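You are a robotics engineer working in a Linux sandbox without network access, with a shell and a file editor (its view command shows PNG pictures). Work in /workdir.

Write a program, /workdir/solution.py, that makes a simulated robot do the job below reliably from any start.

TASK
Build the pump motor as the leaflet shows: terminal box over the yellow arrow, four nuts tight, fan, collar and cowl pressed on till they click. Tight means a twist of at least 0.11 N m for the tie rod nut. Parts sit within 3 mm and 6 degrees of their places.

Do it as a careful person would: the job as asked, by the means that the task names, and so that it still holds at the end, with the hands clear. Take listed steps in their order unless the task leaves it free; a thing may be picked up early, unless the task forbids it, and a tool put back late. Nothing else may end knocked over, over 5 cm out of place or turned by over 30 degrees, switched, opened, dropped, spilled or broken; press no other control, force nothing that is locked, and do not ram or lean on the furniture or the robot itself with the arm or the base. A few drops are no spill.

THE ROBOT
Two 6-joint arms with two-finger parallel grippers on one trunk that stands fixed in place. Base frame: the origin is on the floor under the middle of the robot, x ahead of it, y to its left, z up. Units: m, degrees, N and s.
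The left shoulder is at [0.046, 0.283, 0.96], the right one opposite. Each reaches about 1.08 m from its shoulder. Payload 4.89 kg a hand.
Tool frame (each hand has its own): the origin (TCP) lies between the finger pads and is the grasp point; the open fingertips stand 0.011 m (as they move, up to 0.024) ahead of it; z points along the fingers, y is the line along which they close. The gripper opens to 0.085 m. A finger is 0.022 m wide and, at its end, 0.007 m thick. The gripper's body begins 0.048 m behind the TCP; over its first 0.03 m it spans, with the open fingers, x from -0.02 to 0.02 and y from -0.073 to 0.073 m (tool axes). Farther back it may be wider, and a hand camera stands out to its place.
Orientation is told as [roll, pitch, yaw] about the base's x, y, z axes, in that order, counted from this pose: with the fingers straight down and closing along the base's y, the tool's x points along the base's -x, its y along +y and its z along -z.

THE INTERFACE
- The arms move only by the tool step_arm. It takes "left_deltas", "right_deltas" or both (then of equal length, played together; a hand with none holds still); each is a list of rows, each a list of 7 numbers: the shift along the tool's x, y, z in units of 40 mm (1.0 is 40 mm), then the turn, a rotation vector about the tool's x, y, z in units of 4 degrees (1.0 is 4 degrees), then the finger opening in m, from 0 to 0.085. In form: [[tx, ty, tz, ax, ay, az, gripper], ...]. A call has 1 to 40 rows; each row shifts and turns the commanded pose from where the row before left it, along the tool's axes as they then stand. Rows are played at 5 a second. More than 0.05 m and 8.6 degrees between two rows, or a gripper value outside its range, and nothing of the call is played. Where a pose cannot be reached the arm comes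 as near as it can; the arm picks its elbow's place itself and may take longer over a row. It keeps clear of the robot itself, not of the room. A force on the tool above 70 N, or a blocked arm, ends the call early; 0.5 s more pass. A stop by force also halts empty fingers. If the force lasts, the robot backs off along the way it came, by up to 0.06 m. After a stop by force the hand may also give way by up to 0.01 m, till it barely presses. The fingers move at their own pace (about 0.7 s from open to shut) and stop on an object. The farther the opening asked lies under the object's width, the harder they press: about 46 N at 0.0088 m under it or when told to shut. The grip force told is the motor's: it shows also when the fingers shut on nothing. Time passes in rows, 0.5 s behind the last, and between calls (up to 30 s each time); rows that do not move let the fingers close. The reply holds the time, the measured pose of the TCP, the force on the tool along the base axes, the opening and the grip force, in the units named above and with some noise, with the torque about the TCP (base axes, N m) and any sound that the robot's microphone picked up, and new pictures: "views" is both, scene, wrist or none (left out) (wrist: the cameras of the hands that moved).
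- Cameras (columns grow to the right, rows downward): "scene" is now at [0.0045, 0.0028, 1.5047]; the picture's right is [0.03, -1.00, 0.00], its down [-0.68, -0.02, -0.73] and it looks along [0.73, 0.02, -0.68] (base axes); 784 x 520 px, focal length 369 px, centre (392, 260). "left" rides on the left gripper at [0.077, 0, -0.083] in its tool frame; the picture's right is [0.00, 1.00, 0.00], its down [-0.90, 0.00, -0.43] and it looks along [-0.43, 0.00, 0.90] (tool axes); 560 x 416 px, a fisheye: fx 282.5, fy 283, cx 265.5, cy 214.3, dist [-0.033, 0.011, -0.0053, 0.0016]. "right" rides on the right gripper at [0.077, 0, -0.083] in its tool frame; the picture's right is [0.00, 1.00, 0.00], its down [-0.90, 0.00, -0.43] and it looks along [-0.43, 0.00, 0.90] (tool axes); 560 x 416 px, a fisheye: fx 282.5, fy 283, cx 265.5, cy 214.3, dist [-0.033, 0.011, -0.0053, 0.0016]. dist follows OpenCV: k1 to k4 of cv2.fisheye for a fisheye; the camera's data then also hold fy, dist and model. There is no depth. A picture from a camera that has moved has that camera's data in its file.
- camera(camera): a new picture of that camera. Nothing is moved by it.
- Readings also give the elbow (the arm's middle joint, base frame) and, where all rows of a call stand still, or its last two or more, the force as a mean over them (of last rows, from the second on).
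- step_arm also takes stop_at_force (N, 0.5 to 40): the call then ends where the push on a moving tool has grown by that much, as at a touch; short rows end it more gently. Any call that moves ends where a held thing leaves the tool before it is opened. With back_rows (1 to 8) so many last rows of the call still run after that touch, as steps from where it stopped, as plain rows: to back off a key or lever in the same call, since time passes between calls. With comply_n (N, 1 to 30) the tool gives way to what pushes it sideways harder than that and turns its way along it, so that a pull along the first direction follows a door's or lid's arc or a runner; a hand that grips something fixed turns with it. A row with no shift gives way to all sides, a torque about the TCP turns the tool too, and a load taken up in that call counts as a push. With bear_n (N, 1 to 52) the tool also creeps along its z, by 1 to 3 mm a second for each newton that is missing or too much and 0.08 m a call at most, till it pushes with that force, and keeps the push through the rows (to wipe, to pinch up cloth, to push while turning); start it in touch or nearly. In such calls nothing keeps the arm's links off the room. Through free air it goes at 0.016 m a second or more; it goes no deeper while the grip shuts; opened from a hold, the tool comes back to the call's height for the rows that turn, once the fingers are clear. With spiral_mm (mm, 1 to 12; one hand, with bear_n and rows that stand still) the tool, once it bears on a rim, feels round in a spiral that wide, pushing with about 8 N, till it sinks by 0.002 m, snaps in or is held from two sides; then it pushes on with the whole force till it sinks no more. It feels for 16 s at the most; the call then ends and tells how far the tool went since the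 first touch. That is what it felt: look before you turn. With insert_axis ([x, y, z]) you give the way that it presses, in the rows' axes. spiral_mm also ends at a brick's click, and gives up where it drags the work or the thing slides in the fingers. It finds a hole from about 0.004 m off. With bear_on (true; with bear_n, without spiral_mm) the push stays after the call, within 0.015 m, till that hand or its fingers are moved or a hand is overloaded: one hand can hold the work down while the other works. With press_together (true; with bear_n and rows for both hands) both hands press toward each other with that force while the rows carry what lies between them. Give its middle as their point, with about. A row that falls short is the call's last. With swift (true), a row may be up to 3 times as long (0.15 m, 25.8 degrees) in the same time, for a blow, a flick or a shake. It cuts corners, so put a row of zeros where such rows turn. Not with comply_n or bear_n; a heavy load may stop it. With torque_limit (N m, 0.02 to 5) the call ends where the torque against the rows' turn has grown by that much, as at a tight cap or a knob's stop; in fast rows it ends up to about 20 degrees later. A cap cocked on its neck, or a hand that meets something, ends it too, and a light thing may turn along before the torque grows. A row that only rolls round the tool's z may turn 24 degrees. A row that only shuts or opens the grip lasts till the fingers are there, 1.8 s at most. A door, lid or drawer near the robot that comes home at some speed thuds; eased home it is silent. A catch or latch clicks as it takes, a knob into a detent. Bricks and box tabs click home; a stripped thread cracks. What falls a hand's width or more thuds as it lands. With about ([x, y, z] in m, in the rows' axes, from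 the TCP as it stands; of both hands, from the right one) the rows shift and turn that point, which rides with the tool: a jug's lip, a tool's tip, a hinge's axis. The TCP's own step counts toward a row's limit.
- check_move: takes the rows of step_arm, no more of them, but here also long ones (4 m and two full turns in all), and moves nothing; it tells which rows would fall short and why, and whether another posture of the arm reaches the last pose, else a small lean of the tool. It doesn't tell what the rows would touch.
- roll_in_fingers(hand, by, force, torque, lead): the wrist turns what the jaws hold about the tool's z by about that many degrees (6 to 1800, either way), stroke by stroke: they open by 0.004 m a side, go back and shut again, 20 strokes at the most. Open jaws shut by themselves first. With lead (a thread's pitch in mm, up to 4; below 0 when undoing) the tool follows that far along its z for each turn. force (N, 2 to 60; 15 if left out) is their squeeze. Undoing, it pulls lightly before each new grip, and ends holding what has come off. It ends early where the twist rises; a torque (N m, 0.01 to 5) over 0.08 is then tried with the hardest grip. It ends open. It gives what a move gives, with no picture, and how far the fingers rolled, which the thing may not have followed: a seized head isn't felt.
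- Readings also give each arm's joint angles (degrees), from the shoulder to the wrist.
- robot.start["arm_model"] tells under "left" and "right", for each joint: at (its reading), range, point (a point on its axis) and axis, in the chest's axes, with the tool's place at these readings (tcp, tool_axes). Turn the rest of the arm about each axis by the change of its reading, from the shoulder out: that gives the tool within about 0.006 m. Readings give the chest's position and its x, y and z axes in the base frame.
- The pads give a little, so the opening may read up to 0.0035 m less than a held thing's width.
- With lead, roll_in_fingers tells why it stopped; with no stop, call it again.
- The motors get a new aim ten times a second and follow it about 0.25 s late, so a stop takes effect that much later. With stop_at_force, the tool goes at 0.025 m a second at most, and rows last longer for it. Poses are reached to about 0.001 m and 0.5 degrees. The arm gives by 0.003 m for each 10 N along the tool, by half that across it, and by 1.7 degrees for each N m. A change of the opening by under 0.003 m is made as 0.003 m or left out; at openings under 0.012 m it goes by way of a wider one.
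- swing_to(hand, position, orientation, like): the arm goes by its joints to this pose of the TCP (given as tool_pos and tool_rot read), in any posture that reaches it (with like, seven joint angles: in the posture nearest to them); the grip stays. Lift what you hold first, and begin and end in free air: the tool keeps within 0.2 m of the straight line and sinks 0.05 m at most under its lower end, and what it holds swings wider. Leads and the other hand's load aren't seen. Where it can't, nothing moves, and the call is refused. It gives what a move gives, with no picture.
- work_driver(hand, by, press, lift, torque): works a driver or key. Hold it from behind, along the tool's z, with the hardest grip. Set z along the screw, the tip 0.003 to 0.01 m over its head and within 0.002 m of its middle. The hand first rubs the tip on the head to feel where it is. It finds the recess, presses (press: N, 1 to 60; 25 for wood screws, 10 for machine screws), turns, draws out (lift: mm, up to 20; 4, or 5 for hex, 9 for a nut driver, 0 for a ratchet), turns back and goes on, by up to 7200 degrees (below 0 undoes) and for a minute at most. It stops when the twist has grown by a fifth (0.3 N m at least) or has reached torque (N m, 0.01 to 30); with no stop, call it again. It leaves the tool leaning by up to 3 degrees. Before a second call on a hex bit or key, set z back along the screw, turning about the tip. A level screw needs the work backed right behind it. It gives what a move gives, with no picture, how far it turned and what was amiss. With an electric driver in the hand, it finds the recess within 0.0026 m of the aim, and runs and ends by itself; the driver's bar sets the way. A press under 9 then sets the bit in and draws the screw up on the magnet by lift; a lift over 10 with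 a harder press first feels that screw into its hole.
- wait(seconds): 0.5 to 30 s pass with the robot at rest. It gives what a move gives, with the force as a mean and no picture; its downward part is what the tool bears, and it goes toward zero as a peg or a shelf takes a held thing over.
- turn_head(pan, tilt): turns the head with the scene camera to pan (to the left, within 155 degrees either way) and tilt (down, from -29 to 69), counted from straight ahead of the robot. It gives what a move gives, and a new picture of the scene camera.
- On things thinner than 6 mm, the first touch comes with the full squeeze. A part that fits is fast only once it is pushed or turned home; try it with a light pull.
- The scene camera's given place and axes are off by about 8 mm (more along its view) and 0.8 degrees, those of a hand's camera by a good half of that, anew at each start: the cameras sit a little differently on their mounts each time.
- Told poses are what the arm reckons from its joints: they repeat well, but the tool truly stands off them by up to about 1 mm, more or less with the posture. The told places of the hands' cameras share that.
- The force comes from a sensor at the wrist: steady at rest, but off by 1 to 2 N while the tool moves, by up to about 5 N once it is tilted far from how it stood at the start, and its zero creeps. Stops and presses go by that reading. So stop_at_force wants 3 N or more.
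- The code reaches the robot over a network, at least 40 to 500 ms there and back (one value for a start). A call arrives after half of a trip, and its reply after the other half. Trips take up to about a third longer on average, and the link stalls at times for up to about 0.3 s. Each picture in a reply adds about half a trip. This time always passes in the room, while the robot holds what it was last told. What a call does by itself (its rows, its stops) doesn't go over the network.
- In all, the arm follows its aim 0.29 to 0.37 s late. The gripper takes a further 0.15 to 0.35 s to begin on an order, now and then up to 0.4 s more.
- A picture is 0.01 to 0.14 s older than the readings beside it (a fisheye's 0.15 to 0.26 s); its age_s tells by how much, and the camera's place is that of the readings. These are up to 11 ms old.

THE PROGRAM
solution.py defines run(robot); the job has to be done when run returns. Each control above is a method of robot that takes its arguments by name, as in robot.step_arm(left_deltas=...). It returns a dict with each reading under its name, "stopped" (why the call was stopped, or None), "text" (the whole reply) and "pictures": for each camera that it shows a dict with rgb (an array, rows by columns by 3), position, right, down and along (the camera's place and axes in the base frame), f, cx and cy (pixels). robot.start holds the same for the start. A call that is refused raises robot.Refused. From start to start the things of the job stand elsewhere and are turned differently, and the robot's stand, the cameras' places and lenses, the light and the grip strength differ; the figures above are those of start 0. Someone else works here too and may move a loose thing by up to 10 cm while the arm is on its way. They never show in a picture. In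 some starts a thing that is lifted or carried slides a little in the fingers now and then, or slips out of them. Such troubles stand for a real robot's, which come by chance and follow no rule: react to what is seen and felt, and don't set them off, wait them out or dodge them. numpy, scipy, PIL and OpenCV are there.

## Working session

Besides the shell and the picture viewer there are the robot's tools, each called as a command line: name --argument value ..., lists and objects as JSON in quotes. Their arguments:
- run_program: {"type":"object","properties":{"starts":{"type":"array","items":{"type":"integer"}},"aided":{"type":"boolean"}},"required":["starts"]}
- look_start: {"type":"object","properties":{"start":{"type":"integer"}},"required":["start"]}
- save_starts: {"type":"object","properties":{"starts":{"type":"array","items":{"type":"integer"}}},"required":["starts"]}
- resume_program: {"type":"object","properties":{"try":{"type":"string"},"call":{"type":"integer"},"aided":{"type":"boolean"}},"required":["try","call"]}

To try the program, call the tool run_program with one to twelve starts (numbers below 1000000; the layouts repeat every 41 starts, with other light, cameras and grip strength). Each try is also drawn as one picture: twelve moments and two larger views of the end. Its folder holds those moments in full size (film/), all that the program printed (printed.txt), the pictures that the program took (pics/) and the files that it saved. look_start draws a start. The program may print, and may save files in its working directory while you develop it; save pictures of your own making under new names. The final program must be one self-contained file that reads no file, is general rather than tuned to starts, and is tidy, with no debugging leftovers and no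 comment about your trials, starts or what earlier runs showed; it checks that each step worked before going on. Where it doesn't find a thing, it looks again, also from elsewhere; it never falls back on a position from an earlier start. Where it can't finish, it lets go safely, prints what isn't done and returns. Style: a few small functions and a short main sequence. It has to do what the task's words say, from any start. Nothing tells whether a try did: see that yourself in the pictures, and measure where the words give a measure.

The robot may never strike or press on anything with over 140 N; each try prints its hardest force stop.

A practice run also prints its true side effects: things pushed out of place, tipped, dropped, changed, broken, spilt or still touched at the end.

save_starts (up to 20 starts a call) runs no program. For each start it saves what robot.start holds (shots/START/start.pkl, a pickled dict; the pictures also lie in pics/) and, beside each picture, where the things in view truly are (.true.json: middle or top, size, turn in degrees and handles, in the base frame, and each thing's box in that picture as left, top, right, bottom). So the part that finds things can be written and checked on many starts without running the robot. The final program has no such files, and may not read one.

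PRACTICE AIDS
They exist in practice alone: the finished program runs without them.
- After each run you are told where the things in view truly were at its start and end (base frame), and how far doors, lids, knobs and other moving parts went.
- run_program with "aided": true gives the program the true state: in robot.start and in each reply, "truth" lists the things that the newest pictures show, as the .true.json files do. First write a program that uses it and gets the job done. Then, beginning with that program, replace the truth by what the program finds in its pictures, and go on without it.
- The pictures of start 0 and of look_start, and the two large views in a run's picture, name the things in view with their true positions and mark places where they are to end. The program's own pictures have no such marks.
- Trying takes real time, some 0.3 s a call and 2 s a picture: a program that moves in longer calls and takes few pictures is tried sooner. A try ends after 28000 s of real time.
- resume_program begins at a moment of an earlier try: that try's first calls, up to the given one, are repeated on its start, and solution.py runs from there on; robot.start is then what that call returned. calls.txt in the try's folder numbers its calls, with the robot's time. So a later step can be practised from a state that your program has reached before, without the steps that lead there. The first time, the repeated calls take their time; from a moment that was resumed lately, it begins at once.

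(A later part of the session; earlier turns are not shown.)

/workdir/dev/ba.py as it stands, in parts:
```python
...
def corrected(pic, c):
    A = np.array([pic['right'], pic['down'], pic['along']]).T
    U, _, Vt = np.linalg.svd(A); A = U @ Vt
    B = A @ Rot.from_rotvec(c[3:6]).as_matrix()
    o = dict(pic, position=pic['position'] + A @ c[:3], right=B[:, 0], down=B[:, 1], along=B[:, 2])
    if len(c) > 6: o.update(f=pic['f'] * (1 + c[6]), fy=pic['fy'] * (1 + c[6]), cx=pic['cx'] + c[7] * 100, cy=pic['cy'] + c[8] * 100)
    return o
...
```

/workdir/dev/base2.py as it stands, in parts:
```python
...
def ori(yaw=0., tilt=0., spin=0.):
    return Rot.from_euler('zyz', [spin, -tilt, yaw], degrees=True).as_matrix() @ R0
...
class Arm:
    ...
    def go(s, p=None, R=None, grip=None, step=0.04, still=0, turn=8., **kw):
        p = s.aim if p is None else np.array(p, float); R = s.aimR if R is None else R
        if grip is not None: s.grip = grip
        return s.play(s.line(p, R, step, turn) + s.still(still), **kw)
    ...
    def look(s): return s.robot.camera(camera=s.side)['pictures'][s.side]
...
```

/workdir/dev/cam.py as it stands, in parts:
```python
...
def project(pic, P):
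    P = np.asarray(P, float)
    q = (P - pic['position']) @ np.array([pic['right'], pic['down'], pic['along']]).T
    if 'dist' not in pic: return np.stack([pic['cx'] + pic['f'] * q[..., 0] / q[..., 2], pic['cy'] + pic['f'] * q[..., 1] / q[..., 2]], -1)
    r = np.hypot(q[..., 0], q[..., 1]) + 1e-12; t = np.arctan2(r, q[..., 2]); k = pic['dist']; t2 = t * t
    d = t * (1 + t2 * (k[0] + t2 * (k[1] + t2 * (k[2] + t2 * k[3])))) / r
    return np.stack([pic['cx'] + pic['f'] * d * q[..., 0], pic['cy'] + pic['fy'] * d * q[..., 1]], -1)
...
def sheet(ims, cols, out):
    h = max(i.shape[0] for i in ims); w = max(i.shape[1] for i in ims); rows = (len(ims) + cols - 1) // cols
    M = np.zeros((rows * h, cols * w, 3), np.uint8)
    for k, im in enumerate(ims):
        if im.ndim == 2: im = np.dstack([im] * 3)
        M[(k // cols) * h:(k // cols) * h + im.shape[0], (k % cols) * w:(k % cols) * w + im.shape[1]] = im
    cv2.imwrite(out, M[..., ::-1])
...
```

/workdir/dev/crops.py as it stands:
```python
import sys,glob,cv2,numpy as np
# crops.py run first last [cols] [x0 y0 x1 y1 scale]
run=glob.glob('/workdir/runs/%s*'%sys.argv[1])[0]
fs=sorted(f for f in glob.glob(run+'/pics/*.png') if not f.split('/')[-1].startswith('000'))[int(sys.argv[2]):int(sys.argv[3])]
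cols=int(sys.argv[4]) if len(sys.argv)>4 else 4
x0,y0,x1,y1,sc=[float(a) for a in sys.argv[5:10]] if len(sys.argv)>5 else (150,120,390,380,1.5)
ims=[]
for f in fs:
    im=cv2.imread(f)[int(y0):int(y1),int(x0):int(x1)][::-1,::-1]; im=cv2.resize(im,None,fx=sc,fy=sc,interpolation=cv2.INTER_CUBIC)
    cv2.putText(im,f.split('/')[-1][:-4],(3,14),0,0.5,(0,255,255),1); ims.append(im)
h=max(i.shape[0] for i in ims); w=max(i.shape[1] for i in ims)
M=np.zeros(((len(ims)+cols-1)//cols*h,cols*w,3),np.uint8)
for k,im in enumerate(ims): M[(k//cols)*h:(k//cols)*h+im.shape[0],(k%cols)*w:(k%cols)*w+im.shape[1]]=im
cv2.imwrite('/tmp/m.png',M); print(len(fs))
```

```bash
cd /workdir; cut -c1-230 runs/027_start0/printed.txt | sed 's/ err .*\] w / w /; s/ T \[[^]]*\]//' | head -110; python dev/crops.py 027 0 100 7 115 60 415 360 0.88
```

```text
cooling fan [886.2, -355.9, 779.7] w 0.0241 46.1 F [-1.4, -0.43, 1.11] t 1182.6 
above [847.4, 38.7, 963.8] w 0.0241 45.6 F [-1.3, -1.0, 0.8] t 1192.2 
[([0.85, 0.04, 0.935], -71.0, 0, [0.924, 0.946])]
  STOP stopped in row 22 (right hand): the force on the tool changed by as much as was asked; the commanded pose now lies on the row's line, as far along as the tool got
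touch [848.1, 38.6, 927.0] w 0.0241 46.0 F [-0.85, -0.3, 1.64] t 1199.3 
[([0.851, 0.04, 0.898], -71.0, 0, [0.887, 0.91])]
   push [848.1, 38.6, 926.8] w 0.0241 46.4 F [-0.93, -0.05, 4.21] t 1201.3 
   push [848.1, 38.6, 926.8] w 0.0241 46.1 F [-1.18, -0.15, 7.38] t 1202.8 
   push [848.1, 38.6, 926.7] w 0.0241 46.1 F [-1.43, -0.28, 10.61] t 1204.5 
   push [848.0, 38.6, 926.7] w 0.0241 45.8 F [-1.65, -0.38, 13.66] t 1206.0 
   push [847.9, 38.6, 926.6] w 0.0241 45.5 F [-1.95, -0.4, 16.76] t 1207.7 
   push [847.9, 38.7, 926.6] w 0.0241 45.3 F [-2.05, -0.5, 19.8] t 1209.3 
   push [847.9, 38.8, 926.5] w 0.0241 45.9 F [-2.39, -0.7, 22.79] t 1210.9 
   push [847.9, 38.8, 926.5] w 0.0241 45.5 F [-2.9, -0.93, 25.73] t 1212.5 
   push [847.8, 38.8, 926.4] w 0.0241 45.4 F [-3.34, -1.24, 28.67] t 1214.0 
   push [847.8, 38.9, 926.4] w 0.0241 45.7 F [-3.66, -1.45, 31.84] t 1215.7 
   push [847.1, 38.9, 925.3] w 0.0241 45.9 F [-4.16, -1.69, 34.43] t 1217.2 {'heard': 'snap'}
   push [847.1, 38.9, 925.3] w 0.0241 45.8 F [-4.66, -2.04, 36.4] t 1218.8 
   push [847.3, 39.0, 923.9] w 0.0241 45.8 F [-4.37, -2.05, 37.21] t 1220.4 
   push [847.3, 38.8, 923.8] w 0.0241 45.2 F [-4.48, -0.66, 39.41] t 1222.0 
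   push [847.3, 38.9, 923.8] w 0.0241 45.6 F [-5.53, -2.23, 42.34] t 1223.6 
   push [847.2, 38.8, 923.7] w 0.0241 45.4 F [-5.58, -1.02, 45.11] t 1225.2 
   push [847.2, 38.9, 923.7] w 0.0241 45.1 F [-6.66, -2.89, 48.2] t 1226.7 
[([0.851, 0.04, 0.897], -71.0, 0, [0.886, 0.908])]
[([0.85, 0.04, 0.897], -70.0, 0, [0.886, 0.908])]
collar [668.9, -320.2, 767.8] w 0.0221 45.9 F [-1.2, -0.99, 0.62] t 1245.7 
above [847.3, 38.9, 951.2] w 0.0221 46.1 F [-1.5, 0.3, 1.2] t 1255.3 
[([0.85, 0.039, 0.928], -64.0, 0, [0.924, 0.932])]
  STOP stopped in row 11 (right hand): the force on the tool changed by as much as was asked; the commanded pose now lies on the row's line, as far along as the tool got
touch [847.5, 39.0, 937.1] w 0.0221 45.9 F [-1.0, -0.57, 1.59] t 1260.3 
[([0.85, 0.04, 0.914], -64.0, 0, [0.909, 0.918])]
   push [847.5, 39.0, 937.0] w 0.0221 45.9 F [-1.18, -0.66, 3.96] t 1262.2 
   push [847.7, 39.1, 936.9] w 0.0221 45.6 F [-1.29, -0.79, 7.02] t 1263.9 
   push [847.8, 39.2, 936.8] w 0.0221 45.8 F [-1.32, -0.82, 9.97] t 1265.4 
   push [847.7, 39.2, 935.7] w 0.0221 45.3 F [-2.0, -0.95, 11.34] t 1267.0 {'heard': 'snap'}
   push [847.7, 39.2, 935.7] w 0.0221 46.2 F [-2.39, -1.26, 14.07] t 1268.7 
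   push [847.7, 39.2, 935.7] w 0.0221 45.6 F [-3.12, -1.66, 16.95] t 1270.2 
   push [847.6, 39.2, 935.7] w 0.0221 46.2 F [-3.76, -1.95, 19.73] t 1271.8 
   push [847.6, 39.2, 935.7] w 0.0221 45.5 F [-4.21, -2.25, 22.54] t 1273.4 
   push [847.5, 39.1, 935.6] w 0.0221 45.8 F [-4.58, -2.41, 25.54] t 1275.0 
   push [847.5, 39.1, 935.6] w 0.0221 45.9 F [-4.77, -2.53, 28.52] t 1276.7 
   push [847.4, 39.1, 935.6] w 0.0221 45.6 F [-4.98, -2.71, 31.53] t 1278.2 
   push [847.4, 39.1, 935.5] w 0.0221 45.4 F [-5.04, -2.76, 33.34] t 1279.9 
   push [847.6, 39.2, 934.7] w 0.0221 45.5 F [-5.26, -2.92, 35.61] t 1281.4 
   push [847.7, 39.3, 933.2] w 0.0221 45.7 F [-5.1, -2.69, 36.31] t 1283.1 
   push [847.7, 39.4, 933.0] w 0.0221 45.9 F [-5.75, -3.01, 39.3] t 1284.8 
   push [847.6, 39.3, 932.8] w 0.0221 45.1 F [-6.15, -3.18, 42.35] t 1286.4 
   push [847.7, 39.4, 932.8] w 0.0221 45.7 F [-6.27, -3.32, 45.45] t 1288.0 
   push [847.6, 39.4, 932.8] w 0.0221 45.9 F [-6.52, -3.41, 48.62] t 1289.5 
[([0.851, 0.04, 0.912], -65.0, 0, [0.908, 0.917])]
[([0.85, 0.04, 0.912], -66.0, 0, [0.908, 0.917])]
cowl [1013.4, -279.8, 800.7] w 0.0521 45.3 F [-1.23, -0.42, 0.74] t 1309.7 
above [846.5, 38.5, 985.2] w 0.0521 44.8 F [-1.9, -0.1, 0.8] t 1318.8 
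[([0.851, 0.04, 0.949], -74.0, 0, [0.924, 0.974])]
  STOP stopped in row 29 (right hand): the force on the tool changed by as much as was asked; the commanded pose now lies on the row's line, as far along as the tool got
touch [846.3, 38.6, 935.3] w 0.0521 45.3 F [-0.72, 0.14, 1.4] t 1327.2 
[([0.85, 0.04, 0.9], -74.0, 0, [0.874, 0.925])]
   push [846.3, 38.6, 935.2] w 0.0521 45.1 F [-0.58, -0.07, 4.29] t 1329.2 
   push [846.3, 38.6, 935.1] w 0.0521 44.8 F [-0.72, -0.19, 7.35] t 1330.8 
   push [846.3, 38.6, 935.1] w 0.0521 45.2 F [-0.95, -0.43, 10.22] t 1332.4 
   push [846.5, 38.6, 935.1] w 0.0521 45.1 F [-1.35, -0.63, 12.99] t 1333.9 
   push [846.5, 38.5, 935.0] w 0.0521 46.0 F [-1.41, 1.04, 14.62] t 1335.5 
   push [846.6, 38.7, 935.0] w 0.0521 45.2 F [-1.94, -0.64, 17.44] t 1337.1 
   push [846.6, 38.6, 934.9] w 0.0521 45.4 F [-2.11, 0.7, 20.46] t 1338.7 
   push [846.6, 38.5, 934.9] w 0.0521 45.6 F [-2.2, 0.73, 23.5] t 1340.3 
   push [846.5, 38.5, 934.8] w 0.0521 45.6 F [-2.23, 0.69, 26.61] t 1341.9 
   push [846.5, 38.5, 934.8] w 0.0521 45.4 F [-2.44, 0.59, 29.58] t 1343.5 
   push [846.5, 38.4, 934.6] w 0.0521 45.7 F [-2.88, 0.42, 32.42] t 1345.1 
   push [846.4, 38.2, 933.4] w 0.0521 46.0 F [-3.2, 0.43, 33.62] t 1346.7 
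   push [845.9, 38.5, 932.1] w 0.0521 45.7 F [-3.81, 0.13, 36.03] t 1348.2 {'heard': 'snap'}
   push [845.9, 38.5, 932.1] w 0.0521 45.7 F [-3.48, -0.35, 38.9] t 1349.8 
   push [845.9, 38.5, 932.0] w 0.0521 45.6 F [-3.52, -0.43, 40.68] t 1351.4 
   push [845.9, 38.5, 931.9] w 0.0521 45.3 F [-3.73, -0.61, 43.61] t 1353.0 
   push [845.8, 38.4, 931.8] w 0.0521 44.9 F [-4.0, -0.8, 46.61] t 1354.6 
   push [845.8, 38.4, 931.8] w 0.0521 45.4 F [-4.28, -1.02, 49.65] t 1356.2 
[([0.85, 0.04, 0.898], -74.0, 0, [0.873, 0.923])]
[([0.85, 0.04, 0.898], -74.0, 0, [0.873, 0.923])]
28
```

View /tmp/m.png

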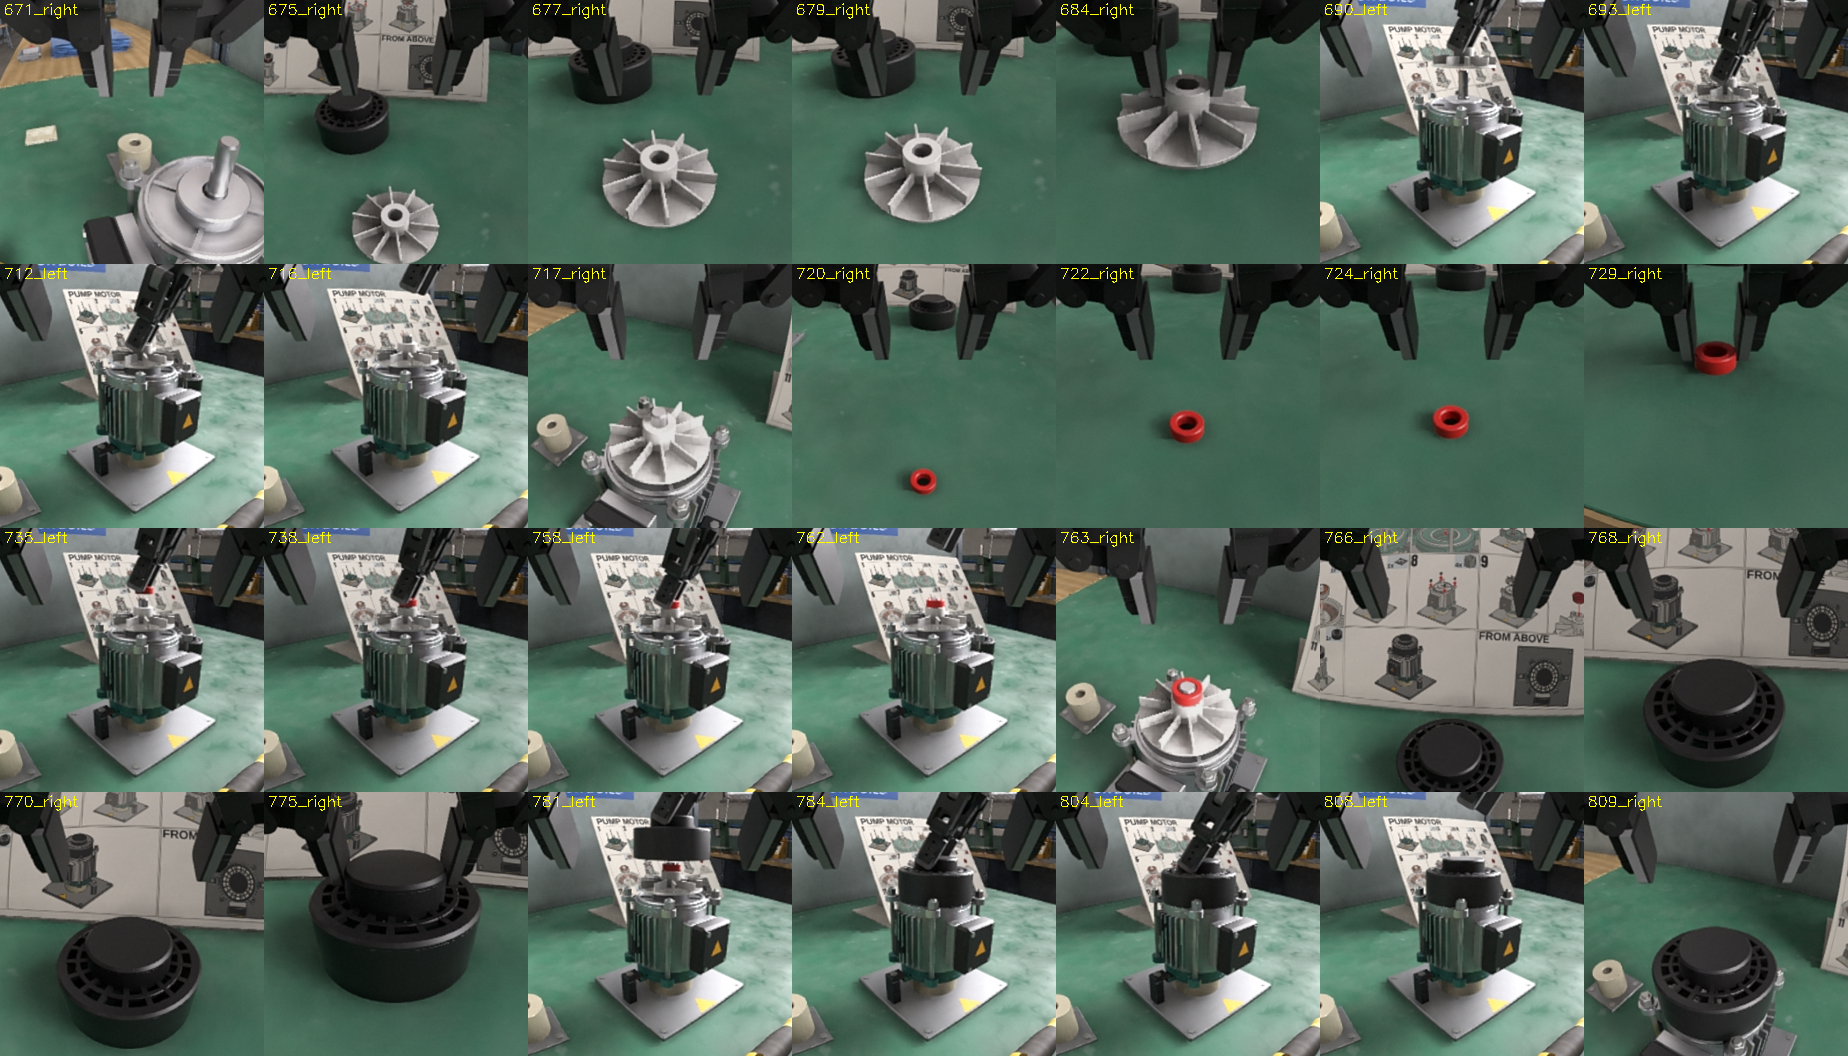

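```bash
cd /workdir; cat dev/base2.py > solution.py; cat >> solution.py <<'EOF'
def run(robot):
    L, A = Arm(robot, 'left'), Arm(robot, 'right'); log = []
    L.go([0.62, 0.20, 1.02], ori(-90, 62))
    for yaw, w in ((0, 0.022), (90, 0.022), (90, 0.047), (90, 0.06)):
        A.go([0.62, -0.12, 0.92], ori(yaw, 0), grip=w, still=3); log.append((L.look(), A.p, A.R, A.w))
    pickle.dump(log, open('hand.pkl', 'wb'))
EOF
```

```text
(no output)
```

run_program --starts '[0]' --aided true

```text
start 0: the program ran to its end; ended at 16 s after 9 calls; force stops 0; side effects: none; picture: runs/028_start0/film.png
truly, at the start (base frame, m): wave washer middle [0.73, 0.37, 0.755], turned -90.0 degrees; orange-sealed bearing middle [0.672, 0.224, 0.745], turned -96.0 degrees; orange-sealed bearing middle [0.671, 0.288, 0.745], turned -119.0 degrees; motor rotor middle [0.87, 0.24, 0.825], turned -90.0 degrees; upright stator housing middle [0.864, -0.203, 0.778], turned -109.0 degrees; rear end shield middle [0.828, 0.364, 0.749], turned -100.0 degrees; cooling fan middle [0.889, -0.355, 0.751], turned -91.0 degrees; fan collar middle [0.672, -0.32, 0.744], turned -84.0 degrees; fan cowl middle [1.017, -0.279, 0.765], turned -93.0 degrees; nut driver middle [0.664, -0.013, 0.755], turned -94.0 degrees
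truly, at the end (base frame, m): wave washer middle [0.73, 0.37, 0.755], turned -90.0 degrees; orange-sealed bearing middle [0.672, 0.224, 0.745], turned -96.0 degrees; orange-sealed bearing middle [0.671, 0.288, 0.745], turned -119.0 degrees; motor rotor middle [0.87, 0.24, 0.825], turned -90.0 degrees; upright stator housing middle [0.864, -0.203, 0.778], turned -109.0 degrees; rear end shield middle [0.828, 0.364, 0.749], turned -100.0 degrees; tie rod nut middle [0.719, -0.113, 0.745], turned -115.0 degrees; tie rod nut middle [0.722, -0.154, 0.745], turned -70.0 degrees; tie rod nut middle [0.725, -0.206, 0.745], turned -28.0 degrees; tie rod nut middle [0.701, -0.243, 0.745], turned -85.0 degrees; cooling fan middle [0.889, -0.355, 0.751], turned -91.0 degrees; fan collar middle [0.672, -0.32, 0.744], turned -84.0 degrees; fan cowl middle [1.017, -0.279, 0.765], turned -93.0 degrees; nut driver middle [0.664, -0.013, 0.755], turned -94.0 degrees
```

```bash
cd /workdir; python - <<'EOF'
import sys; sys.path.insert(0,'dev')
from ba import *
cal=pickle.load(open('dev/cal0.pkl','rb')); ims=[]
for k,(pic,p,R,w) in enumerate(pickle.load(open('runs/028_start0/hand.pkl','rb'))):
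    pic=corrected(pic,cal['left']); a=np.linspace(-.12,.12,481); b=np.linspace(-.2,.04,481)
    G=p+a[None,:,None]*R[:,0 if k==0 else 1]+b[:,None,None]*R[:,2]
    uv=project(pic,G).astype(np.float32); im=cv2.remap(pic['rgb'],uv[...,0],uv[...,1],cv2.INTER_CUBIC)
    im=(255*(im/255.)**0.6).astype(np.uint8)
    im[::40,::3]=(255,255,0); im[::3,::40]=(255,255,0); im[400,::2]=(255,0,0); im[::2,240]=(255,0,0); ims.append(im)
sheet(ims,4,'/tmp/m.png')
EOF
```

```text
(no output)
```

View /tmp/m.png

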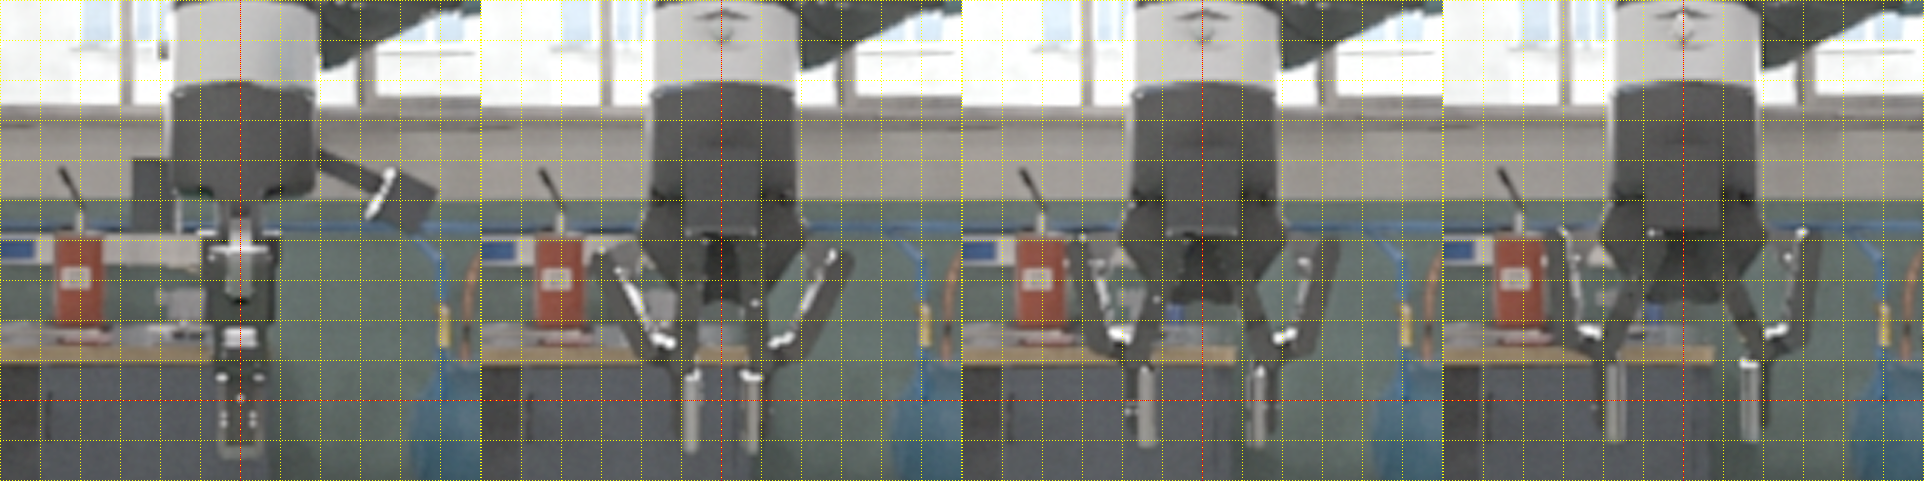

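```bash
cd /workdir; ls; ls dev runs; cat dev/base2.py
```

```text
dev
pics
runs
shots
solution.py
start0
dev:
__pycache__
ba.py
base0.py
base1.py
base2.py
cal0.pkl
cam.py
crops.py
geo.py
kin.py
mont.py

runs:
003_start5
004_start0
005_start0
006_start0
007_start0
008_start0
009_start0
010_start0
011_start0
012_start0
013_start0
014_start0
015_start1
015_start10
015_start11
015_start12
015_start2
015_start3
015_start4
015_start5
015_start6
015_start7
015_start8
015_start9
016_start3
017_start0
018_start0
019_start0
020_start0
021_start0
022_start0
023_start3
024_start0
025_start0
026_start0
027_start0
028_start0
import sys, pickle, time
sys.path.insert(0, '/workdir/dev')
import numpy as np, cv2
from scipy.spatial.transform import Rotation as Rot
from cam import *
R0 = np.diag([-1., 1., -1.]); UP = np.array([0, 0, 1.]); TABLE = 0.74
AX = np.array([0.85, 0.04, 0])
def ori(yaw=0., tilt=0., spin=0.):
    return Rot.from_euler('zyz', [spin, -tilt, yaw], degrees=True).as_matrix() @ R0
def dirn(yaw): return np.array([np.cos(np.radians(yaw)), np.sin(np.radians(yaw)), 0])
def ext(w): return float(np.sqrt(0.057 ** 2 - (w / 2 - 0.006) ** 2) - 0.033)
def mm(a): return np.round(np.asarray(a) * 1000, 1).tolist()
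def tcp(point, R, w, edge=0.):
    return np.array(point, float) - R[:, 2] * ext(w) - R[:, 0] * edge
class Arm:
    def __init__(s, robot, side):
        s.robot, s.side = robot, side
        s.take(robot.start); s.grip = 0.085; s.aim, s.aimR = s.p, s.R
    def take(s, r):
        s.r = r
        s.p = np.array(r[s.side + '_tool_pos'], float)
        s.R = Rot.from_euler('xyz', r[s.side + '_tool_rot'], degrees=True).as_matrix() @ R0; s.w = r[s.side + '_gripper_width']
        s.F = np.array(r.get(s.side + '_mean force', r[s.side + '_ft_force'])); s.T = np.array(r[s.side + '_torque'])
        return r
    def row(s, p, R):
        r = [*(s.aimR.T @ (p - s.aim) / 0.04), *(Rot.from_matrix(s.aimR.T @ R).as_rotvec(degrees=True) / 4), s.grip]
        s.aim, s.aimR = p, R
        return [float(x) for x in r]
    def line(s, p, R, step=0.04, turn=8.):
        p0, Ra = s.aim, s.aimR
        rv = Rot.from_matrix(Ra.T @ R).as_rotvec()
        n = int(max(1, np.ceil(np.linalg.norm(p - p0) / step - 1e-6), np.ceil(np.degrees(np.linalg.norm(rv)) / turn)))
        return [s.row(p0 + (p - p0) * i / n, Ra @ Rot.from_rotvec(rv * i / n).as_matrix()) for i in range(1, n + 1)]
    def still(s, n): return [[0.] * 6 + [s.grip]] * n
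    def play(s, rows, free=True, **kw):
        while rows:
            r = s.take(s.robot.step_arm(**{s.side + '_deltas': rows[:40]}, **kw)); rows = rows[40:]
            if r['stopped']: print('  STOP', r['stopped'][:200]); break
        k = 1. if r['stopped'] or 'bear_n' in kw else 0. if not free else 1. if np.linalg.norm(s.p - s.aim) > 0.002 else 0.4
        s.aim = s.aim + k * (s.p - s.aim); s.aimR = s.aimR @ Rot.from_rotvec(k * Rot.from_matrix(s.aimR.T @ s.R).as_rotvec()).as_matrix()
        return r
    def go(s, p=None, R=None, grip=None, step=0.04, still=0, turn=8., **kw):
        p = s.aim if p is None else np.array(p, float); R = s.aimR if R is None else R
        if grip is not None: s.grip = grip
        return s.play(s.line(p, R, step, turn) + s.still(still), **kw)
    def by(s, d, **kw): return s.go(s.aim + np.array(d), **kw)
    def fine(s, p, R, **kw):
        p = np.array(p, float)
        s.go(p + UP * 0.006, R, **kw); s.go(p + UP * 0.003, R); s.go(p, R, still=1)
    def jaw(s, w, n=1):
        s.grip = w; return s.play(s.still(n), free=False)
    def hold(s, n=3, **kw): return s.play(s.still(n), free=False, **kw)
    def look(s): return s.robot.camera(camera=s.side)['pictures'][s.side]
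    def show(s, tag):
        extra = {k: v for k, v in s.r.items() if not k.startswith(('left_', 'right_', 'chest', 'head', 'left joints', 'right joints')) and k not in ('text', 'stopped', 'time_s', 'pictures', 'truth', 'arm_model')}
        print(tag, mm(s.p), 'err', mm(s.p - s.aim), s.r[s.side + '_tool_rot'], 'w', s.w, s.r[s.side + '_finger_force'], 'F', s.F.tolist(), 'T', s.T.tolist(), 't', s.r['time_s'], extra or '')
TILT = 33
def npose(P, yaw):
    R = ori(yaw, TILT); return tcp(P - dirn(yaw) * 0.0015, R, 0.01, 0.011), R
def arc(A, P, y0, y1, turn, dz=0.):
    n = int(np.ceil(abs(y1 - y0) / turn))
    return [A.row(*npose(P + UP * dz * k / n, y0 + (y1 - y0) * k / n)) for k in range(1, n + 1)]
```

```bash
cd /workdir; cat dev/cam.py; cat dev/ba.py; cat dev/kin.py; cat dev/geo.py; cat dev/crops.py
```

```text
import numpy as np, cv2, pickle
def project(pic, P):
    P = np.asarray(P, float)
    q = (P - pic['position']) @ np.array([pic['right'], pic['down'], pic['along']]).T
    if 'dist' not in pic: return np.stack([pic['cx'] + pic['f'] * q[..., 0] / q[..., 2], pic['cy'] + pic['f'] * q[..., 1] / q[..., 2]], -1)
    r = np.hypot(q[..., 0], q[..., 1]) + 1e-12; t = np.arctan2(r, q[..., 2]); k = pic['dist']; t2 = t * t
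    d = t * (1 + t2 * (k[0] + t2 * (k[1] + t2 * (k[2] + t2 * k[3])))) / r
    return np.stack([pic['cx'] + pic['f'] * d * q[..., 0], pic['cy'] + pic['fy'] * d * q[..., 1]], -1)
def ray(pic, uv):
    uv = np.asarray(uv, float)
    x = (uv[..., 0] - pic['cx']) / pic['f']; y = (uv[..., 1] - pic['cy']) / pic.get('fy', pic['f'])
    if 'dist' in pic:
        d = np.hypot(x, y) + 1e-12; t = d.copy(); k = pic['dist']
        for _ in range(8):
            t2 = t * t; t = d / (1 + t2 * (k[0] + t2 * (k[1] + t2 * (k[2] + t2 * k[3]))))
        q = np.stack([x / d * np.sin(t), y / d * np.sin(t), np.cos(t)], -1)
    else:
        q = np.stack([x, y, np.ones_like(x)], -1); q /= np.linalg.norm(q, axis=-1, keepdims=True)
    return q @ np.array([pic['right'], pic['down'], pic['along']])
def lookat(pic, P, half, n=500):
    """upright pinhole view centred on P, +-half metres at P"""
    P = np.array(P, float); a = P - pic['position']; a /= np.linalg.norm(a)
    r = -np.array(pic['right']); r = r - a * (r @ a); r /= np.linalg.norm(r); d = np.cross(a, r)
    g = np.linspace(-half, half, n)
    G = P + g[None, :, None] * r + g[:, None, None] * d
    uv = project(pic, G).astype(np.float32)
    return cv2.remap(pic['rgb'], uv[..., 0], uv[..., 1], cv2.INTER_CUBIC)
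def sheet(ims, cols, out):
    h = max(i.shape[0] for i in ims); w = max(i.shape[1] for i in ims); rows = (len(ims) + cols - 1) // cols
    M = np.zeros((rows * h, cols * w, 3), np.uint8)
    for k, im in enumerate(ims):
        if im.ndim == 2: im = np.dstack([im] * 3)
        M[(k // cols) * h:(k // cols) * h + im.shape[0], (k % cols) * w:(k % cols) * w + im.shape[1]] = im
    cv2.imwrite(out, M[..., ::-1])
def ortho(pic, c, z, half, n=500, grid=None):
    g = np.linspace(half, -half, n)
    G = np.stack(np.broadcast_arrays(c[0] + g[:, None], c[1] + g[None, :], z), -1)
    uv = project(pic, G).astype(np.float32)
    im = cv2.remap(pic['rgb'], uv[..., 0], uv[..., 1], cv2.INTER_CUBIC)
    if grid:
        for k in np.arange(-int(half / grid), int(half / grid) + 1):
            p = int(round((n - 1) / 2 * (1 + k * grid / half))); col = (255, 0, 0) if k == 0 else (255, 255, 0)
            im[p, ::4] = col; im[::4, p] = col
    return im
import sys; sys.path.insert(0,'/workdir/dev')
from cam import *
from scipy.spatial.transform import Rotation as Rot
from scipy.optimize import least_squares
def corrected(pic, c):
    A = np.array([pic['right'], pic['down'], pic['along']]).T
    U, _, Vt = np.linalg.svd(A); A = U @ Vt
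    B = A @ Rot.from_rotvec(c[3:6]).as_matrix()
    o = dict(pic, position=pic['position'] + A @ c[:3], right=B[:, 0], down=B[:, 1], along=B[:, 2])
    if len(c) > 6: o.update(f=pic['f'] * (1 + c[6]), fy=pic['fy'] * (1 + c[6]), cx=pic['cx'] + c[7] * 100, cy=pic['cy'] + c[8] * 100)
    return o
def feats(pic):
    g = cv2.cvtColor(pic['rgb'], cv2.COLOR_RGB2GRAY)
    m = np.full(g.shape, 255, np.uint8); m[260:] = 0; m[260:380, 185:350] = 255
    k, d = cv2.SIFT_create(contrastThreshold=0.01, enable_precise_upscale=True).detectAndCompute(g, m)
    return np.array([p.pt for p in k]), d
def pairs(pics):
    F = [feats(p) for p in pics]; out = []
    for i in range(len(pics)):
        for j in range(i):
            M = [a for a, b in cv2.BFMatcher().knnMatch(F[i][1], F[j][1], k=2) if a.distance < 0.7 * b.distance]
            if len(M) < 5: continue
            u = F[i][0][[m.queryIdx for m in M]]; v = F[j][0][[m.trainIdx for m in M]]
            e, dist = epi(pics[i], pics[j], u, v)
            ok = (np.abs(e) < 12) & (dist > 0.05) & (dist < 0.8)
            if ok.sum() > 4: out.append((i, j, u[ok], v[ok]))
    return out
def epi(a, b, u, v):
    r, s = ray(a, u), ray(b, v); t = b['position'] - a['position']
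    n1, n2 = np.cross(t, s), np.cross(t, r)
    e = (r * n1).sum(1) / np.sqrt((n1 ** 2).sum(1) + (n2 ** 2).sum(1)) * 282
    c = np.cross(r, s); dist = (np.cross(t, s) * c).sum(1) / ((c * c).sum(1) + 1e-12)
    return e, dist
if __name__ == '__main__':
    log = pickle.load(open('/workdir/runs/005_start0/log1.pkl', 'rb')); res = {}
    for side in ['left', 'right']:
        pics = [l['pic'] for l in log if l['side'] == side]; P = pairs(pics)
        print(side, sum(len(p[2]) for p in P), len(P))
        def f(c):
            q = [corrected(p, c) for p in pics]
            return np.concatenate([epi(q[i], q[j], u, v)[0] for i, j, u, v in P])
        for n in (9, 6):
            c = np.zeros(n)
            for sc in (3, 1, .4): r = least_squares(f, c, loss='cauchy', f_scale=sc, x_scale=0.005); c = r.x
            print(np.round(c[:3] * 1000, 2), np.round(np.degrees(c[3:6]), 3), c[6:], np.median(np.abs(r.fun)), np.median(np.abs(f(c * 0))), np.round(np.sqrt(np.diag(np.linalg.inv(r.jac.T @ r.jac))) * 500, 2))
        res[side] = c
    pickle.dump(res, open('/workdir/dev/cal0.pkl', 'wb'))
import numpy as np, pickle
from scipy.spatial.transform import Rotation as Rot
from scipy.optimize import least_squares
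R0 = np.diag([-1., 1., -1.])
def ori(yaw=0., pitch=0., roll=0.):
    return Rot.from_euler('xyz', [roll, pitch, yaw], degrees=True).as_matrix() @ R0
st = pickle.load(open('/workdir/shots/0/start.pkl', 'rb'))
def fk(side, q, frames=False):
    m = st['arm_model'][side]; R = np.eye(3); t = np.array(st['chest position'], float); pts = []
    for a0, a, p, ax in zip(m['at'], q, m['point'], m['axis']):
        pts.append(R @ np.array(p) + t)
        if not any(ax): continue
        Ri = Rot.from_rotvec(np.array(ax) / np.linalg.norm(ax) * np.radians(a - a0)).as_matrix()
        t = t + R @ (np.array(p) - Ri @ np.array(p)); R = R @ Ri
    if frames: return pts
    return R @ np.array(m['tcp']) + t, R @ np.array(m['tool_axes']).T
def ik(side, p, R, q0=None):
    m = st['arm_model'][side]; q0 = np.array(m['at'] if q0 is None else q0, float); idx = [0, 1, 3, 4, 5, 6]
    lo, hi = np.array(m['range'])[idx].T
    def f(x):
        q = q0.copy(); q[idx] = x; a, B = fk(side, q)
        return np.r_[(a - p) * 1000, Rot.from_matrix(B.T @ R).as_rotvec() * 300]
    r = least_squares(f, np.clip(q0[idx], lo + .01, hi - .01), bounds=(lo, hi)); q = q0.copy(); q[idx] = r.x
    return q, np.linalg.norm(r.fun)
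import sys; sys.path.insert(0,'/workdir/dev')
from ba import *
from scipy import ndimage as ndi
from scipy.optimize import minimize
log = pickle.load(open('/workdir/runs/005_start0/log1.pkl', 'rb')); cal = pickle.load(open('/workdir/dev/cal0.pkl', 'rb'))
V = [corrected(l['pic'], cal[l['side']]) for l in log]
def prep(v):
    im = np.sqrt(v['rgb'].astype(np.float32))
    v['gx'] = cv2.Scharr(im, -1, 1, 0) / 32; v['gy'] = cv2.Scharr(im, -1, 0, 1) / 32
    return v
for v in V: prep(v)
def strength(v, P, T):
    uv = project(v, P); t = project(v, P + T * 1e-4) - uv; t /= np.linalg.norm(t, axis=-1, keepdims=True) + 1e-12
    sh = uv.shape[:-1]; u = uv.reshape(-1, sh[-1], 2).astype(np.float32); t = t.reshape(u.shape)
    gx = cv2.remap(v['gx'], u[..., 0], u[..., 1], cv2.INTER_LINEAR); gy = cv2.remap(v['gy'], u[..., 0], u[..., 1], cv2.INTER_LINEAR)
    n = np.linalg.norm(gx * t[..., 1:] - gy * t[..., :1], axis=-1) - np.linalg.norm(gx * t[..., :1] + gy * t[..., 1:], axis=-1)
    return np.sqrt(np.maximum(n, 0)).reshape(sh)
A = np.linspace(0, 2 * np.pi, 90, endpoint=False); U = np.stack([np.cos(A), np.sin(A), 0 * A], -1); T = np.stack([-np.sin(A), np.cos(A), 0 * A], -1)
def score(views, c, r, z):
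    P = np.array([c[0], c[1], 0]) + np.asarray(r)[..., None, None] * U + np.asarray(z)[..., None, None] * np.array([0, 0, 1.])
    return np.mean([strength(v, P, np.broadcast_to(T, P.shape)).mean(-1) for v in views], 0)
def rz(views, c, rmax, z0, z1, st=0.0003):
    r, z = np.meshgrid(np.arange(0.002, rmax, st), np.arange(z0, z1, st))
    return r, z, score(views, c, r, z)
def study(name, views, c, rmax, z0, z1, span=0.003, top=8):
    best = None
    for dx in np.arange(-span, span + 1e-6, .001):
        for dy in np.arange(-span, span + 1e-6, .001):
            r, z, S = rz(views, (c[0] + dx, c[1] + dy), rmax, z0, z1, 0.0008); i = S.argmax()
            if best is None or S.flat[i] > best[0]: best = (S.flat[i], c[0] + dx, c[1] + dy, r.flat[i], z.flat[i])
    def pol(x0): return minimize(lambda x: -score(views, x[:2] / 1000, x[2] / 1000, x[3] / 1000), np.array(x0) * 1000, method='Nelder-Mead', options=dict(initial_simplex=np.array(x0) * 1000 + np.vstack([np.zeros(4), np.eye(4) * .4])))
    x = pol(best[1:]).x / 1000; r, z, S = rz(views, x[:2], rmax, z0, z1)
    pk = np.argwhere((S == ndi.maximum_filter(S, (11, 5)))); pk = sorted(pk, key=lambda p: -S[tuple(p)])[:top]
    print(name, np.round(x * 1000, 2))
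    for p in pk:
        o = pol([x[0], x[1], r[tuple(p)], z[tuple(p)]]); print('   c %.2f %.2f r %.2f z %.2f  s %.2f' % (*o.x, -o.fun))
    return cv2.resize((S[::-1] / S.max() * 255).astype(np.uint8), None, fx=2, fy=2)
if __name__ == '__main__':
    g = lambda *i: [V[k] for k in i]
    study('jigL', g(0, 1, 2, 3), (0.85, 0.05), 0.05, 0.765, 0.80, 0.004, 10)
    study('jigR', g(24, 25), (0.85, 0.05), 0.05, 0.765, 0.80, 0.004)
    study('shield', g(7, 8), (0.828, 0.364), 0.05, 0.738, 0.762, 0.001, 10)
    study('washer', g(9, 10, 11), (0.73, 0.37), 0.02, 0.75, 0.76, 0.001, 3)
    study('stator', g(14, 15, 16, 17), (0.876, -0.207), 0.055, 0.79, 0.82, 0.002)
    study('fan', g(18, 19), (0.889, -0.355), 0.042, 0.738, 0.765, 0.001, 5)
    study('cowl', g(20, 21), (1.017, -0.279), 0.05, 0.738, 0.795, 0.001)
    study('rotor', g(4, 5, 6), (0.87, 0.24), 0.03, 0.82, 0.91, 0.001)
import sys,glob,cv2,numpy as np
# crops.py run first last [cols] [x0 y0 x1 y1 scale]
run=glob.glob('/workdir/runs/%s*'%sys.argv[1])[0]
fs=sorted(f for f in glob.glob(run+'/pics/*.png') if not f.split('/')[-1].startswith('000'))[int(sys.argv[2]):int(sys.argv[3])]
cols=int(sys.argv[4]) if len(sys.argv)>4 else 4
x0,y0,x1,y1,sc=[float(a) for a in sys.argv[5:10]] if len(sys.argv)>5 else (150,120,390,380,1.5)
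ims=[]
for f in fs:
    im=cv2.imread(f)[int(y0):int(y1),int(x0):int(x1)][::-1,::-1]; im=cv2.resize(im,None,fx=sc,fy=sc,interpolation=cv2.INTER_CUBIC)
    cv2.putText(im,f.split('/')[-1][:-4],(3,14),0,0.5,(0,255,255),1); ims.append(im)
h=max(i.shape[0] for i in ims); w=max(i.shape[1] for i in ims)
M=np.zeros(((len(ims)+cols-1)//cols*h,cols*w,3),np.uint8)
for k,im in enumerate(ims): M[(k//cols)*h:(k//cols)*h+im.shape[0],(k%cols)*w:(k%cols)*w+im.shape[1]]=im
cv2.imwrite('/tmp/m.png',M); print(len(fs))
```

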